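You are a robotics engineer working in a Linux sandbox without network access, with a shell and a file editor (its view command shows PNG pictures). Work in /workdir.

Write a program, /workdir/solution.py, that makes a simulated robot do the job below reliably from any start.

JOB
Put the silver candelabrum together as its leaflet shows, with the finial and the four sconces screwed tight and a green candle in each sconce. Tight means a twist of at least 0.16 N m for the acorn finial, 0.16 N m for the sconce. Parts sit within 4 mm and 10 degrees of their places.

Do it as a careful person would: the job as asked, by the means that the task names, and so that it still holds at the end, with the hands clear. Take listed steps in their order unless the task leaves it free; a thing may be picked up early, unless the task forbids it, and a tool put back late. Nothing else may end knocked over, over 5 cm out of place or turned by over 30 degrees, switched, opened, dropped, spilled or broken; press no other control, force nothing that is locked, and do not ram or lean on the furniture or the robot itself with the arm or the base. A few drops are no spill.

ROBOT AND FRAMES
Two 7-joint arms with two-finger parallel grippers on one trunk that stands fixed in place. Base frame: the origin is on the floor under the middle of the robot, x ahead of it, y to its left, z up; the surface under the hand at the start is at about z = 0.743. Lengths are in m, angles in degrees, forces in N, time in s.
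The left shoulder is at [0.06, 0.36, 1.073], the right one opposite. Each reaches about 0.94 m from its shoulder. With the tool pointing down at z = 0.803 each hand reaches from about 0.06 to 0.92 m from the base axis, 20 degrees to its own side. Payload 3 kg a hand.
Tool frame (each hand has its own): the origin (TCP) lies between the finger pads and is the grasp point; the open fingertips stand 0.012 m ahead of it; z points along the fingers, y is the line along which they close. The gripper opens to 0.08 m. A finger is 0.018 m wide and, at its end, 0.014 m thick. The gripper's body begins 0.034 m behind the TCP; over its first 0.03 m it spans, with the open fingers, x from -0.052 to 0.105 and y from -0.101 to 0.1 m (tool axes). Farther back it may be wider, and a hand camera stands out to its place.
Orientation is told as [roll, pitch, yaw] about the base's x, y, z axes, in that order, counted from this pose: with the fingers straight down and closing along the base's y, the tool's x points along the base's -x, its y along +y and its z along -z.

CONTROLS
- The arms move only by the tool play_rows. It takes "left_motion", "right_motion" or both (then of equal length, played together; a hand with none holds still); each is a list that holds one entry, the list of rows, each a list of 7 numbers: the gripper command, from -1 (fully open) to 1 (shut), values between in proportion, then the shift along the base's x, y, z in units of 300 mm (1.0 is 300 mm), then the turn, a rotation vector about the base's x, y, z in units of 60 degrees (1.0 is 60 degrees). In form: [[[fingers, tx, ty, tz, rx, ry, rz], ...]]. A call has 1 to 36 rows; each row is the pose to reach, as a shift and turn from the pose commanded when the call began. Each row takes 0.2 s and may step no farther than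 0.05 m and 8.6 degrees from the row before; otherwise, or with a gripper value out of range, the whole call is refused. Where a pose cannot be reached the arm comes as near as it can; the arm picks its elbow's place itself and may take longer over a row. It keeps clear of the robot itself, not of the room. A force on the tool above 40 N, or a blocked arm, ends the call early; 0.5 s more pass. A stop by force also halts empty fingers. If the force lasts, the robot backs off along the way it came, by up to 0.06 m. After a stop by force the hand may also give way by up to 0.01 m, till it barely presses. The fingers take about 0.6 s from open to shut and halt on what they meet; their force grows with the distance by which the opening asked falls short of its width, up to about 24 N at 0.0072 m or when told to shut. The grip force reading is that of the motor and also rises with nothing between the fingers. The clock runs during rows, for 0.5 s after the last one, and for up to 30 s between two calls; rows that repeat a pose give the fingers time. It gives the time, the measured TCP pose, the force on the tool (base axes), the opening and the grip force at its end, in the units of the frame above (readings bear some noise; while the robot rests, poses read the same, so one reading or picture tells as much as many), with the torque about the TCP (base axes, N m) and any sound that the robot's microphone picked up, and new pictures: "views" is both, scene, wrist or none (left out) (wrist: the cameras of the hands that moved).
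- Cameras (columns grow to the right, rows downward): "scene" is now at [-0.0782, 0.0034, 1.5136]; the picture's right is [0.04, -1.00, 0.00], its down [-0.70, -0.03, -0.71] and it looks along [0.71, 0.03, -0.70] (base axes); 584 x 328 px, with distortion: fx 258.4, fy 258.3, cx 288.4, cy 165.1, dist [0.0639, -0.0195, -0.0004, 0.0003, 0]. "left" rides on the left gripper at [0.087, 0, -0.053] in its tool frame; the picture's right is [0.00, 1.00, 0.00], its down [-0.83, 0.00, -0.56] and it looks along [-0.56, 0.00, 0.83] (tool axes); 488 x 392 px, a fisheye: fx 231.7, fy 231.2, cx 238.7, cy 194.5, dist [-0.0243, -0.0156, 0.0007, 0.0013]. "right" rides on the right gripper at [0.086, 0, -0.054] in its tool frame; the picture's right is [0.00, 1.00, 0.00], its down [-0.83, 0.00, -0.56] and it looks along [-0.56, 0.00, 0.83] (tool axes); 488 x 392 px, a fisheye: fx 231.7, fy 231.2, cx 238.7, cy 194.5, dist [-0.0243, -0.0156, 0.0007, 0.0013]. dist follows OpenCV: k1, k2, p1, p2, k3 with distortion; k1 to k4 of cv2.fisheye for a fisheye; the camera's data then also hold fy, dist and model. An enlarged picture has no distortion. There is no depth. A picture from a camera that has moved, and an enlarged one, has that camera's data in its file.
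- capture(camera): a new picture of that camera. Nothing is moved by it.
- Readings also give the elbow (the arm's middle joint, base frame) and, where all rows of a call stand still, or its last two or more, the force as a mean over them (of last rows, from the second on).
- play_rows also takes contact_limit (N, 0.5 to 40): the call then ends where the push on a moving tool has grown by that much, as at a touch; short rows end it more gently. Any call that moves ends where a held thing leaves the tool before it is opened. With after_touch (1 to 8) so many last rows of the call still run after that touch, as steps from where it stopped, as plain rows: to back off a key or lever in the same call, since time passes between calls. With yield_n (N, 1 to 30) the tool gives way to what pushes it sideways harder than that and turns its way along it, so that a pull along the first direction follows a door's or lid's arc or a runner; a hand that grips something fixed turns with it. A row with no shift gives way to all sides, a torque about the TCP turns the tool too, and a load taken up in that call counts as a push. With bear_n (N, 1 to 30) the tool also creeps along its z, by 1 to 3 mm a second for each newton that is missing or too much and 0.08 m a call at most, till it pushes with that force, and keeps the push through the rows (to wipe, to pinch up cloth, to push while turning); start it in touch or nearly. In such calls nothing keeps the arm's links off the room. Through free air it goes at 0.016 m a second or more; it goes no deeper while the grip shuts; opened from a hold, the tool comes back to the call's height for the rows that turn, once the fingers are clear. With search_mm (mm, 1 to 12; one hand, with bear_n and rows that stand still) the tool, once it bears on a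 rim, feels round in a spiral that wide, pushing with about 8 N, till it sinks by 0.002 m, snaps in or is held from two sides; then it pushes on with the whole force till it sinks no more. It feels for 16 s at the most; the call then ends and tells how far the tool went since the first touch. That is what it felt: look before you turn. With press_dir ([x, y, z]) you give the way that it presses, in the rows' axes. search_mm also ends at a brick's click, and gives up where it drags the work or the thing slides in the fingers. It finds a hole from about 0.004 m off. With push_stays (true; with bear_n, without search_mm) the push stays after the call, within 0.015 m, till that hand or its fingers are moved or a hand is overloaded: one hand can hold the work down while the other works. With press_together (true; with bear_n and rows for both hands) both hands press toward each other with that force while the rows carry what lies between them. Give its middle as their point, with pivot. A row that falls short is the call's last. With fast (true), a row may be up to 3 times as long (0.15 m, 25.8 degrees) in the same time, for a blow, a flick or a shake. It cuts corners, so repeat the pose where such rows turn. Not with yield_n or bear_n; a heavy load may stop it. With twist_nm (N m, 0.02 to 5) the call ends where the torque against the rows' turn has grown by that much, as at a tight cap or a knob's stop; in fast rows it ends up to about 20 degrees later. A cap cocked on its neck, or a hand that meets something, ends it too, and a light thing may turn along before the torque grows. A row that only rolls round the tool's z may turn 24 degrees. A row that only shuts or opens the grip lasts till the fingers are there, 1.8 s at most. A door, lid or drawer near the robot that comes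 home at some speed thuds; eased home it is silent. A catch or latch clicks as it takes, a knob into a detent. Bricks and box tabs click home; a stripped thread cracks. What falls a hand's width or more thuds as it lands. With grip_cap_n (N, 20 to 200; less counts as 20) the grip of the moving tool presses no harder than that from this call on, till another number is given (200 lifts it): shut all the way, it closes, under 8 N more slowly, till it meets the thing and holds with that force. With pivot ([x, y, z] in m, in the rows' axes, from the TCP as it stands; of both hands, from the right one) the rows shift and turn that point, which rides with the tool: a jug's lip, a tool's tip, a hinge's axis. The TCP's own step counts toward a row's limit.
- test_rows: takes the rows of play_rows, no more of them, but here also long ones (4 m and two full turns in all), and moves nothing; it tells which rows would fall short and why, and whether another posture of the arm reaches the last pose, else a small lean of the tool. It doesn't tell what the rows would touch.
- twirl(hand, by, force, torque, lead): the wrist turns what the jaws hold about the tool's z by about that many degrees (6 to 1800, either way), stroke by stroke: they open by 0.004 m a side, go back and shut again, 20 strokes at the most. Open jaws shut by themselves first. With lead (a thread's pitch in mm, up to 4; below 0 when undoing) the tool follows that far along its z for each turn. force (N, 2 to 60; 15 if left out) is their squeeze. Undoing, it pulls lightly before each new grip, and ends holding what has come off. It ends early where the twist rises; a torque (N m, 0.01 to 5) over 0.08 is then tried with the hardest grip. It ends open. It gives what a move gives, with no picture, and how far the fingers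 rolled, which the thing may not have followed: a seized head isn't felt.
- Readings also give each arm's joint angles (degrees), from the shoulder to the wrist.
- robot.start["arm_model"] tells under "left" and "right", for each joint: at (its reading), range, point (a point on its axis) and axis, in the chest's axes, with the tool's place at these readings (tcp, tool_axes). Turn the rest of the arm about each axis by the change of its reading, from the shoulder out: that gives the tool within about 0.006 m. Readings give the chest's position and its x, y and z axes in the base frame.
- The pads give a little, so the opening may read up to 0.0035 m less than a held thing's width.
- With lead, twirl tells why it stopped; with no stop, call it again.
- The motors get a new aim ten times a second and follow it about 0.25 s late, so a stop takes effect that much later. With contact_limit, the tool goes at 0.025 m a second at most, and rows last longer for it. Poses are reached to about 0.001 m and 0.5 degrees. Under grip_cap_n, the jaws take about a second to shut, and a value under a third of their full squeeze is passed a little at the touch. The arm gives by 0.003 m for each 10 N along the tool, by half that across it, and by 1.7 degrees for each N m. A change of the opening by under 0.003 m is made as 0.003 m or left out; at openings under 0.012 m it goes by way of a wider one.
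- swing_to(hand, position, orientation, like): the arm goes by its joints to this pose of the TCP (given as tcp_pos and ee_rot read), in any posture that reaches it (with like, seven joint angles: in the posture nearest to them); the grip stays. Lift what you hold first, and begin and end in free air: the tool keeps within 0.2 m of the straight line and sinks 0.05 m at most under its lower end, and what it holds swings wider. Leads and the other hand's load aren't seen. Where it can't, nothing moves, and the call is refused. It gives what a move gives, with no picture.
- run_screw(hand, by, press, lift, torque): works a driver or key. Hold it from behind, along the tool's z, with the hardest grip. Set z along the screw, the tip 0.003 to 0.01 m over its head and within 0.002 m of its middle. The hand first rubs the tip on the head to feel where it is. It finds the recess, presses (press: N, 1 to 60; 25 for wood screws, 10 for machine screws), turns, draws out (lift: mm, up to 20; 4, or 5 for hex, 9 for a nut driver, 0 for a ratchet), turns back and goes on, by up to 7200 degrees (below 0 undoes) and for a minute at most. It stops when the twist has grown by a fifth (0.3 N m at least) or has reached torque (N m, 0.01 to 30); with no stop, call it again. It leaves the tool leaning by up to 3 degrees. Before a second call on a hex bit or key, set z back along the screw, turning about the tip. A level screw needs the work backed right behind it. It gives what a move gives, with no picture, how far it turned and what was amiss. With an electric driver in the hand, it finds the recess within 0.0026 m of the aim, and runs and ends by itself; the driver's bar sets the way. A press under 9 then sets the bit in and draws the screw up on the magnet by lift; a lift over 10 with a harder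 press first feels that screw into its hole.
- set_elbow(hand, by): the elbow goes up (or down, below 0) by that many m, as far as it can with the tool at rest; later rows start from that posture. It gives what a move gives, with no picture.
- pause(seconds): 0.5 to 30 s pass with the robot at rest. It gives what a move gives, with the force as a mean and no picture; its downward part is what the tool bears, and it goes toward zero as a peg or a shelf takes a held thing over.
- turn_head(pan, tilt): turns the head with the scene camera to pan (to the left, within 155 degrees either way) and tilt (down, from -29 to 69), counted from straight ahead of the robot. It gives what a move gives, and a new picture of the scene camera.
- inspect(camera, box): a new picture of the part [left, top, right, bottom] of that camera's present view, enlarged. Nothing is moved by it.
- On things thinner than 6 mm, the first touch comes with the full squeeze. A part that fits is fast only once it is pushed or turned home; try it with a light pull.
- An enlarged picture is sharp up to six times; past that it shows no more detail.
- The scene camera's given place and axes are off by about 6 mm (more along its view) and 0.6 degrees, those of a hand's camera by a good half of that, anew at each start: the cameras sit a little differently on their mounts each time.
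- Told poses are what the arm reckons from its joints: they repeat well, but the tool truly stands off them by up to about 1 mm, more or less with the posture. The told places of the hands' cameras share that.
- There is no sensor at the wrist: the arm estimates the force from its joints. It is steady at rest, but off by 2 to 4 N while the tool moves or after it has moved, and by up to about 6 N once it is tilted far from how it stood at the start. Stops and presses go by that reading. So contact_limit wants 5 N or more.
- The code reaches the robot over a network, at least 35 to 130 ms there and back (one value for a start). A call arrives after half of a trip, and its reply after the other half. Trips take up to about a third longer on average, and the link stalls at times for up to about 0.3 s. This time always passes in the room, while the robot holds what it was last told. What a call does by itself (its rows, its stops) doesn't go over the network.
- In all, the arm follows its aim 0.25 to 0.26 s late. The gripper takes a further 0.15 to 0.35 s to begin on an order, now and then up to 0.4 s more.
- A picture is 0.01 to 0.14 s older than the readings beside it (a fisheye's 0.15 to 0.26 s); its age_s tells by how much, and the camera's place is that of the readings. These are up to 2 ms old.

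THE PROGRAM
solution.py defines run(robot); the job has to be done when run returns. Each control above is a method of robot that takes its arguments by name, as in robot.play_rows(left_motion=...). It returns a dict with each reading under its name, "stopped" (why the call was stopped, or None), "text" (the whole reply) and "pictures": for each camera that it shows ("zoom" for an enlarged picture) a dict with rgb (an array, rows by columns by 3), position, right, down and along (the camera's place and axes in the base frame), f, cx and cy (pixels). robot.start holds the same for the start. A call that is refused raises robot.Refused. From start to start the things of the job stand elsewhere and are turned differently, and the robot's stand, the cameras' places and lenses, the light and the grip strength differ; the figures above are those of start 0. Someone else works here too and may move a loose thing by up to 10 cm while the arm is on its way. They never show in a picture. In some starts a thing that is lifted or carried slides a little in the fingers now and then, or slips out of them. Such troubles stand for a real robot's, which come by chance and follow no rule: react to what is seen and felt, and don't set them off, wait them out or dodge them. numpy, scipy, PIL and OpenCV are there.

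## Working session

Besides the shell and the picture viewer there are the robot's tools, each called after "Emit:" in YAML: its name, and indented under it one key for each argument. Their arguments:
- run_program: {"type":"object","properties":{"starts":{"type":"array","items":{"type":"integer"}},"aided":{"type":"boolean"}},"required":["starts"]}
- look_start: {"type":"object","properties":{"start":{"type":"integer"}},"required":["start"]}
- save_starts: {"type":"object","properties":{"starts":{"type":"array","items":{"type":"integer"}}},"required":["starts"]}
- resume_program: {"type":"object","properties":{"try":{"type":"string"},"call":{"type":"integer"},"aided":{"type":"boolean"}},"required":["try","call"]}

Start 0 reads:
time_s: 0.0
left_tcp_pos: [0.4646, 0.2226, 1.0933]
left_ee_rot: [-0.1, -0.1, 0.1]
left_ft_force: [0.0, 0.0, 0.0]
left_moment: [0.0, 0.0, 0.0]
left_grip_width: 0.08
left_grip_force: 0.0
left_joint angles: [9.0, -22.3, 8.9, 138.4, 3.8, 63.5, 15.7]
left_elbow: [0.014, 0.3541, 1.396]
right_tcp_pos: [0.5627, -0.2648, 1.0407]
right_ee_rot: [0.0, 0.0, 0.0]
right_ft_force: [0.0, 0.0, 0.0]
right_moment: [0.0, 0.0, 0.0]
right_grip_width: 0.08
right_grip_force: 0.0
right_joint angles: [5.6, -4.2, 5.1, 128.2, 0.4, 56.0, 10.4]
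right_elbow: [0.1179, -0.347, 1.394]
chest position: [0.0001, -0.0001, 1.073]
chest axes: [[1.0, -0.0004, 0.0], [0.0004, 1.0, 0.0], [0.0, 0.0, 1.0]]
head pan, tilt: [2.3, 44.5]
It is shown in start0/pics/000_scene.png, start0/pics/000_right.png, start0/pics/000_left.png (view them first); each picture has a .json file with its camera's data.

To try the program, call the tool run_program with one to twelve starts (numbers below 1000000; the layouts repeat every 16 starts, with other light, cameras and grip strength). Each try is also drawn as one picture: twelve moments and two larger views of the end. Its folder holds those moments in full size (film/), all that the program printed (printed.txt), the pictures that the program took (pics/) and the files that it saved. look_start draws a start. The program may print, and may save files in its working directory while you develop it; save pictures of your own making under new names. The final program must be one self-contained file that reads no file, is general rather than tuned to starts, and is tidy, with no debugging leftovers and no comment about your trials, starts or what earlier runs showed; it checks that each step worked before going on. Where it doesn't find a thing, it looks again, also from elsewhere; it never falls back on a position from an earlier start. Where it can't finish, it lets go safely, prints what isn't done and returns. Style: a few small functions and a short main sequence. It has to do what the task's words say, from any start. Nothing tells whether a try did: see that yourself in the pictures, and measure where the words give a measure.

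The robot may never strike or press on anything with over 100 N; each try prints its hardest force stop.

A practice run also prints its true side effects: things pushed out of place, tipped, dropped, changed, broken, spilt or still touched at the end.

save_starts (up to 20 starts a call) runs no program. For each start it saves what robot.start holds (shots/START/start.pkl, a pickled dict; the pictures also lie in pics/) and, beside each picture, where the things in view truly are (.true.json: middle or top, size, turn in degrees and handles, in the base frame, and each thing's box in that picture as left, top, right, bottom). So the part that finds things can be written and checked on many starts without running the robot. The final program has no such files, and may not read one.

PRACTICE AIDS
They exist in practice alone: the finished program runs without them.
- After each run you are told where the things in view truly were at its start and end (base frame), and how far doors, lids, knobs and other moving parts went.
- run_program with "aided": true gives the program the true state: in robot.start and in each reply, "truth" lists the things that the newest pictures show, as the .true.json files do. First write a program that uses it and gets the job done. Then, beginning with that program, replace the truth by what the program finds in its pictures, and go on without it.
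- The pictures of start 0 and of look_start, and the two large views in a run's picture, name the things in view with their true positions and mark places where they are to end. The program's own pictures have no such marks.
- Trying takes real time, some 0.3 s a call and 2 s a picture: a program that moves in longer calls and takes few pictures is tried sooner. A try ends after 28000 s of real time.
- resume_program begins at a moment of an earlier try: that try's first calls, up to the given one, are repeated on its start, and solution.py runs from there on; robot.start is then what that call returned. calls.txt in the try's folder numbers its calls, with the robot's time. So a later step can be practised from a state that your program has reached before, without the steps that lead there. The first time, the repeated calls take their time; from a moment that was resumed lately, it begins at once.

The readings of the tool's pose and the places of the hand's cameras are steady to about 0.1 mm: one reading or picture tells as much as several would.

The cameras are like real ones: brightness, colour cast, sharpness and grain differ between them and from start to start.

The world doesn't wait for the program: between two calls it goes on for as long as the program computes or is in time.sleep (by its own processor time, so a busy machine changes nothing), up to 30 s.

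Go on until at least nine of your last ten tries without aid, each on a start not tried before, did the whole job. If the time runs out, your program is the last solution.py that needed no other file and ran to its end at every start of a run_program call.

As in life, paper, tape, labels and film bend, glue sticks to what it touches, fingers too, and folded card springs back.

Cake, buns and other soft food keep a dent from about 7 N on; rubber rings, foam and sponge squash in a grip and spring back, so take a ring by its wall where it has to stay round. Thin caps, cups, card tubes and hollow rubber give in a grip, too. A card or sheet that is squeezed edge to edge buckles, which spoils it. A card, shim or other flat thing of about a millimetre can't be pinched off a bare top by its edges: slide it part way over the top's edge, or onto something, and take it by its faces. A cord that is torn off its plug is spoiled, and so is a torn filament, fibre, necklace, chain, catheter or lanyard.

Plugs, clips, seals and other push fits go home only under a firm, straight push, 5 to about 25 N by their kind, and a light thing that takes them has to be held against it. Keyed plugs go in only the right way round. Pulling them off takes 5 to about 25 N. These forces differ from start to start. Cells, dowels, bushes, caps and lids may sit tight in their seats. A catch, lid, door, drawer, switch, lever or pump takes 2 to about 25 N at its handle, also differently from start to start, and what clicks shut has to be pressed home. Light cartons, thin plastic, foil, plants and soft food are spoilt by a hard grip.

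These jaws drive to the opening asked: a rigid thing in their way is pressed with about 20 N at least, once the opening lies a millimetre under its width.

```bash
cd /workdir; ls -laR . | head -50; cat start0/pics/*.json; nproc; free -g; python3 -c "import cv2, scipy, numpy; print(cv2.__version__, scipy.__version__, numpy.__version__)"; pip list 2>/dev/null
```

```text
.:
total 16
drwxr-xr-x  4 agent agent 4096 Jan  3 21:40 .
drwxr-xr-x 22 root  root  4096 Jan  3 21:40 ..
drwxr-xr-x  2 agent agent 4096 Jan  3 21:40 pics
drwxr-xr-x  3 agent agent 4096 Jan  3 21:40 start0

./pics:
total 8
drwxr-xr-x 2 agent agent 4096 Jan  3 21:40 .
drwxr-xr-x 4 agent agent 4096 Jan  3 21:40 ..

./start0:
total 12
drwxr-xr-x 3 agent agent 4096 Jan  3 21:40 .
drwxr-xr-x 4 agent agent 4096 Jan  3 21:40 ..
drwxr-xr-x 2 agent agent 4096 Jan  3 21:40 pics

./start0/pics:
total 848
drwxr-xr-x 2 agent agent   4096 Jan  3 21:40 .
drwxr-xr-x 3 agent agent   4096 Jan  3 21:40 ..
-rw-r--r-- 1 agent agent    274 Jan  1  1970 000_left.json
-rw-r--r-- 1 agent agent 285050 Jan  1  1970 000_left.png
-rw-r--r-- 1 agent agent    275 Jan  1  1970 000_right.json
-rw-r--r-- 1 agent agent 272871 Jan  1  1970 000_right.png
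-rw-r--r-- 1 agent agent    277 Jan  1  1970 000_scene.json
-rw-r--r-- 1 agent agent 282913 Jan  1  1970 000_scene.png
{"position": [0.3786, 0.2239, 1.1467], "right": [-0.0017, 1.0, -0.0016], "down": [0.8254, 0.0023, 0.5645], "along": [0.5645, -0.0005, -0.8254], "f": 231.7, "cx": 238.7, "cy": 194.5, "fy": 231.2, "dist": [-0.0243, -0.0156, 0.0007, 0.0013], "model": "fisheye", "age_s": 0.236}{"position": [0.4747, -0.2648, 1.0964], "right": [0.0012, 1.0, -0.0001], "down": [0.8269, -0.0008, 0.5623], "along": [0.5623, -0.0007, -0.8269], "f": 231.7, "cx": 238.7, "cy": 194.5, "fy": 231.2, "dist": [-0.0243, -0.0156, 0.0007, 0.0013], "model": "fisheye", "age_s": 0.193}{"position": [-0.0782, 0.0034, 1.5136], "right": [0.0389, -0.9992, 0.0], "down": [-0.7007, -0.0272, -0.713], "along": [0.7124, 0.0277, -0.7012], "f": 258.4, "cx": 288.4, "cy": 165.1, "fy": 258.3, "dist": [0.0639, -0.0195, -0.0004, 0.0003, 0], "model": "radial", "age_s": 0.024}2
               total        used        free      shared  buff/cache   available
Mem:               3           0           3           0           0           3
Swap:              0           0           0
4.12.0 1.16.1 2.3.5
```

View /workdir/start0/pics/000_scene.png

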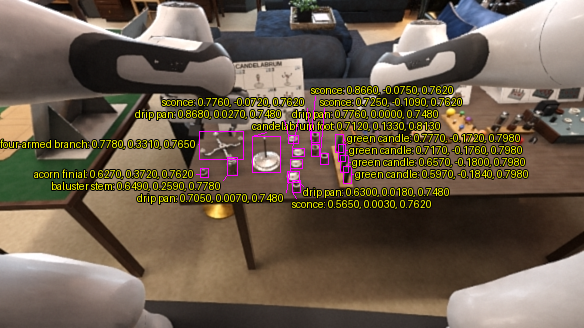

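View /workdir/start0/pics/000_right.png

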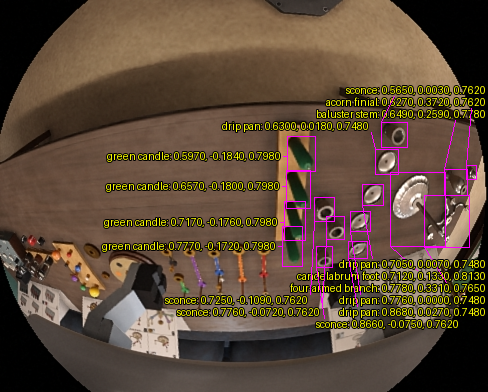

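View /workdir/start0/pics/000_left.png

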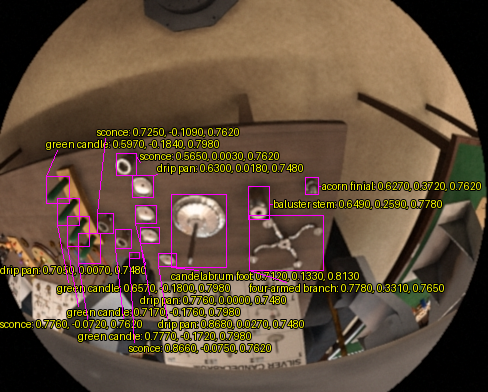

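Emit:
save_starts:
  starts: [0,1,2,3,4,5,6,7,8,9,10,11,12,13,14,15]

```text
shots/0: start.pkl, pics/000_scene.true.json, pics/000_right.true.json, pics/000_left.true.json
shots/1: start.pkl, pics/000_scene.true.json, pics/000_right.true.json, pics/000_left.true.json
shots/2: start.pkl, pics/000_scene.true.json, pics/000_right.true.json, pics/000_left.true.json
shots/3: start.pkl, pics/000_scene.true.json, pics/000_right.true.json, pics/000_left.true.json
shots/4: start.pkl, pics/000_scene.true.json, pics/000_right.true.json, pics/000_left.true.json
shots/5: start.pkl, pics/000_scene.true.json, pics/000_right.true.json, pics/000_left.true.json
shots/6: start.pkl, pics/000_scene.true.json, pics/000_right.true.json, pics/000_left.true.json
shots/7: start.pkl, pics/000_scene.true.json, pics/000_right.true.json, pics/000_left.true.json
shots/8: start.pkl, pics/000_scene.true.json, pics/000_right.true.json, pics/000_left.true.json
shots/9: start.pkl, pics/000_scene.true.json, pics/000_right.true.json, pics/000_left.true.json
shots/10: start.pkl, pics/000_scene.true.json, pics/000_right.true.json, pics/000_left.true.json
shots/11: start.pkl, pics/000_scene.true.json, pics/000_right.true.json, pics/000_left.true.json
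shots/12: start.pkl, pics/000_scene.true.json, pics/000_right.true.json, pics/000_left.true.json
shots/13: start.pkl, pics/000_scene.true.json, pics/000_right.true.json, pics/000_left.true.json
shots/14: start.pkl, pics/000_scene.true.json, pics/000_right.true.json, pics/000_left.true.json
shots/15: start.pkl, pics/000_scene.true.json, pics/000_right.true.json, pics/000_left.true.json
```

```bash
cd /workdir; cat shots/0/pics/000_scene.true.json; echo; ls shots/0/pics; python3 -c "
import pickle
d=pickle.load(open('shots/0/start.pkl','rb'))
for k,v in d.items():
    if k=='pictures':
        for c,p in v.items():
            print(c,{a:(b if a!='rgb' else b.shape) for a,b in p.items()})
    else: print(k,repr(v))
"
```

```text
{"time_s": 0.0, "things": [{"name": "candelabrum foot", "centre": [0.712, 0.133, 0.813], "size": [0.12, 0.12, 0.141], "yaw": -82.0, "tilt": 0, "foot_top_z": [0.743, 0.884], "box": [252, 136, 280, 172]}, {"name": "baluster stem", "centre": [0.649, 0.259, 0.778], "size": [0.039, 0.039, 0.07], "yaw": -79.0, "tilt": 0, "foot_top_z": [0.743, 0.813], "box": [227, 157, 237, 175]}, {"name": "four-armed branch", "centre": [0.778, 0.331, 0.765], "size": [0.142, 0.142, 0.05], "yaw": -103.0, "tilt": 0, "foot_top_z": [0.74, 0.79], "box": [199, 131, 243, 159]}, {"name": "drip pan", "centre": [0.63, 0.018, 0.748], "size": [0.048, 0.048, 0.01], "yaw": -75.0, "tilt": 0, "foot_top_z": [0.743, 0.753], "box": [287, 171, 299, 182]}, {"name": "green candle", "centre": [0.597, -0.184, 0.798], "size": [0.02, 0.019, 0.1], "yaw": -86.0, "tilt": 0, "foot_top_z": [0.748, 0.848], "box": [343, 166, 351, 183]}, {"name": "drip pan", "centre": [0.705, 0.007, 0.748], "size": [0.048, 0.048, 0.01], "yaw": -101.0, "tilt": 0, "foot_top_z": [0.743, 0.753], "box": [290, 159, 302, 168]},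 {"name": "green candle", "centre": [0.657, -0.18, 0.798], "size": [0.02, 0.019, 0.1], "yaw": -86.0, "tilt": 0, "foot_top_z": [0.748, 0.848], "box": [340, 155, 348, 172]}, {"name": "drip pan", "centre": [0.776, 0.0, 0.748], "size": [0.048, 0.048, 0.01], "yaw": -82.0, "tilt": 0, "foot_top_z": [0.743, 0.753], "box": [292, 148, 304, 156]}, {"name": "green candle", "centre": [0.717, -0.176, 0.798], "size": [0.02, 0.019, 0.1], "yaw": -86.0, "tilt": 0, "foot_top_z": [0.748, 0.848], "box": [338, 144, 345, 161]}, {"name": "drip pan", "centre": [0.868, 0.027, 0.748], "size": [0.048, 0.048, 0.01], "yaw": -94.0, "tilt": 0, "foot_top_z": [0.743, 0.753], "box": [288, 135, 298, 143]}, {"name": "green candle", "centre": [0.777, -0.172, 0.798], "size": [0.02, 0.019, 0.1], "yaw": -86.0, "tilt": 0, "foot_top_z": [0.748, 0.848], "box": [335, 134, 343, 152]}, {"name": "acorn finial", "centre": [0.627, 0.372, 0.762], "size": [0.026, 0.025, 0.038], "yaw": -104.0, "tilt": 0, "foot_top_z": [0.743, 0.781], "box": [200, 168, 208, 177]}, {"name": "sconce", "centre": [0.565, 0.003, 0.762], "size": [0.03, 0.029, 0.038], "yaw": -106.0, "tilt": 0, "foot_top_z": [0.743, 0.781], "box": [292, 180, 300, 192]}, {"name": "sconce", "centre": [0.725, -0.109, 0.762], "size": [0.03, 0.029, 0.038], "yaw": -74.0, "tilt": 0, "foot_top_z": [0.743, 0.781], "box": [320, 153, 328, 164]}, {"name": "sconce", "centre": [0.776, -0.072, 0.762], "size": [0.03, 0.029, 0.038], "yaw": -53.0, "tilt": 0, "foot_top_z": [0.743, 0.781], "box": [311, 144, 319, 156]}, {"name": "sconce", "centre": [0.866, -0.075, 0.762], "size": [0.03, 0.029, 0.038], "yaw": -72.0, "tilt": 0, "foot_top_z": [0.743, 0.781], "box": [311, 132, 319, 142]}]}
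000_left.json
000_left.png
000_left.true.json
000_right.json
000_right.png
000_right.true.json
000_scene.json
000_scene.png
000_scene.true.json
stopped None
text 'time_s: 0.0\nleft_tcp_pos: [0.4646, 0.2226, 1.0933]\nleft_ee_rot: [-0.1, -0.1, 0.1]\nleft_ft_force: [0.0, 0.0, 0.0]\nleft_moment: [0.0, 0.0, 0.0]\nleft_grip_width: 0.08\nleft_grip_force: 0.0\nleft_joint angles: [9.0, -22.3, 8.9, 138.4, 3.8, 63.5, 15.7]\nleft_elbow: [0.014, 0.3541, 1.396]\nright_tcp_pos: [0.5627, -0.2648, 1.0407]\nright_ee_rot: [0.0, 0.0, 0.0]\nright_ft_force: [0.0, 0.0, 0.0]\nright_moment: [0.0, 0.0, 0.0]\nright_grip_width: 0.08\nright_grip_force: 0.0\nright_joint angles: [5.6, -4.2, 5.1, 128.2, 0.4, 56.0, 10.4]\nright_elbow: [0.1179, -0.347, 1.394]\nchest position: [0.0001, -0.0001, 1.073]\nchest axes: [[1.0, -0.0004, 0.0], [0.0004, 1.0, 0.0], [0.0, 0.0, 1.0]]\nhead pan, tilt: [2.3, 44.5]'
time_s 0.0
left_tcp_pos [0.4646, 0.2226, 1.0933]
left_ee_rot [-0.1, -0.1, 0.1]
left_ft_force [0.0, 0.0, 0.0]
left_moment [0.0, 0.0, 0.0]
left_grip_width 0.08
left_grip_force 0.0
left_joint angles [9.0, -22.3, 8.9, 138.4, 3.8, 63.5, 15.7]
left_elbow [0.014, 0.3541, 1.396]
right_tcp_pos [0.5627, -0.2648, 1.0407]
right_ee_rot [0.0, 0.0, 0.0]
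right_ft_force [0.0, 0.0, 0.0]
right_moment [0.0, 0.0, 0.0]
right_grip_width 0.08
right_grip_force 0.0
right_joint angles [5.6, -4.2, 5.1, 128.2, 0.4, 56.0, 10.4]
right_elbow [0.1179, -0.347, 1.394]
chest position [0.0001, -0.0001, 1.073]
chest axes [[1.0, -0.0004, 0.0], [0.0004, 1.0, 0.0], [0.0, 0.0, 1.0]]
head pan, tilt [2.3, 44.5]
scene {'position': array([-0.0782,  0.0034,  1.5136]), 'right': array([ 0.0389, -0.9992,  0.    ]), 'down': array([-0.7007, -0.0272, -0.713 ]), 'along': array([ 0.7124,  0.0277, -0.7012]), 'f': 258.4, 'cx': 288.4, 'cy': 165.1, 'fy': 258.3, 'dist': array([ 0.0639, -0.0195, -0.0004,  0.0003,  0.    ]), 'model': 'radial', 'age_s': 0.024, 'rgb': (328, 584, 3)}
right {'position': array([ 0.4747, -0.2648,  1.0964]), 'right': array([ 1.2e-03,  1.0e+00, -1.0e-04]), 'down': array([ 8.269e-01, -8.000e-04,  5.623e-01]), 'along': array([ 5.623e-01, -7.000e-04, -8.269e-01]), 'f': 231.7, 'cx': 238.7, 'cy': 194.5, 'fy': 231.2, 'dist': array([-0.0243, -0.0156,  0.0007,  0.0013]), 'model': 'fisheye', 'age_s': 0.193, 'rgb': (392, 488, 3)}
left {'position': array([0.3786, 0.2239, 1.1467]), 'right': array([-0.0017,  1.    , -0.0016]), 'down': array([0.8254, 0.0023, 0.5645]), 'along': array([ 5.645e-01, -5.000e-04, -8.254e-01]), 'f': 231.7, 'cx': 238.7, 'cy': 194.5, 'fy': 231.2, 'dist': array([-0.0243, -0.0156,  0.0007,  0.0013]), 'model': 'fisheye', 'age_s': 0.236, 'rgb': (392, 488, 3)}
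arm_model {'left': {'at': [8.99, -22.29, 8.93, 138.41, 3.83, 63.54, 15.71], 'range': [[-164.0, 164.0], [-99.0, 99.0], [-164.0, 164.0], [6.0, 174.0], [-164.0, 164.0], [-33.0, 179.0], [-209.0, 119.0]], 'point': [[0.06, 0.36, 0.0], [0.06, 0.36, 0.0], [-0.0584, 0.3787, 0.2924], [0.0141, 0.3543, 0.3233], [0.3793, 0.2468, 0.2269], [0.3793, 0.2468, 0.2269], [0.4643, 0.223, 0.1201]], 'axis': [[0.0, 0.0, -1.0], [0.1562, 0.9877, 0.0], [0.3747, -0.0593, -0.9253], [0.2962, 0.9533, 0.0589], [-0.8634, 0.2409, 0.4433], [0.2683, 0.9633, -0.001], [-0.0022, 0.0016, 1.0]], 'slides': [False, False, False, False, False, False, False], 'tcp': [0.4645, 0.2228, 0.0201], 'tool_axes': [[-1.0, -0.0027, -0.0021], [-0.0027, 1.0, -0.0016], [0.0022, -0.0016, -1.0]]}, 'right': {'at': [5.56, -4.15, 5.14, 128.15, 0.45, 56.01, 10.44], 'range': [[-164.0, 164.0], [-99.0, 99.0], [-164.0, 164.0], [6.0, 174.0], [-164.0, 164.0], [-33.0, 179.0], [-209.0, 119.0]], 'point': [[0.06, -0.36, 0.0], [0.06, -0.36, 0.0], [0.0372, -0.3622, 0.3152], [0.1181, -0.3469, 0.3211], [0.4764, -0.2803, 0.1747], [0.4764, -0.2803, 0.1747], [0.5629, -0.2643, 0.0677]], 'axis': [[0.0, 0.0, 1.0], [-0.0969, 0.9953, 0.0], [-0.0721, -0.007, 0.9974], [-0.1854, 0.9826, -0.0065], [0.8152, 0.1501, -0.5594], [-0.1812, 0.9835, 0.0], [-0.0003, -0.0001, -1.0]], 'slides': [False, False, False, False, False, False, False], 'tcp': [0.5628, -0.2643, -0.0323], 'tool_axes': [[-1.0, 0.0, 0.0003], [0.0, 1.0, -0.0001], [-0.0003, -0.0001, -1.0]]}}
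```

```bash
cd /workdir; mkdir -p tmp; python3 -c "
import pickle, numpy as np, cv2
for h in range(2):
  ims=[]
  for s in range(8*h,8*h+8):
    d=pickle.load(open(f'shots/{s}/start.pkl','rb'))
    im=d['pictures']['scene']['rgb'][30:240,130:450].copy()
    im=cv2.resize(im,None,fx=2.2,fy=2.2,interpolation=cv2.INTER_CUBIC)
    cv2.putText(im,str(s),(5,25),0,1,(255,255,0),2)
    ims.append(im)
  M=np.vstack([np.hstack(ims[i:i+2]) for i in range(0,8,2)])
  cv2.imwrite(f'tmp/m{h}.png',M[...,::-1])
"
```

```text
(no output)
```

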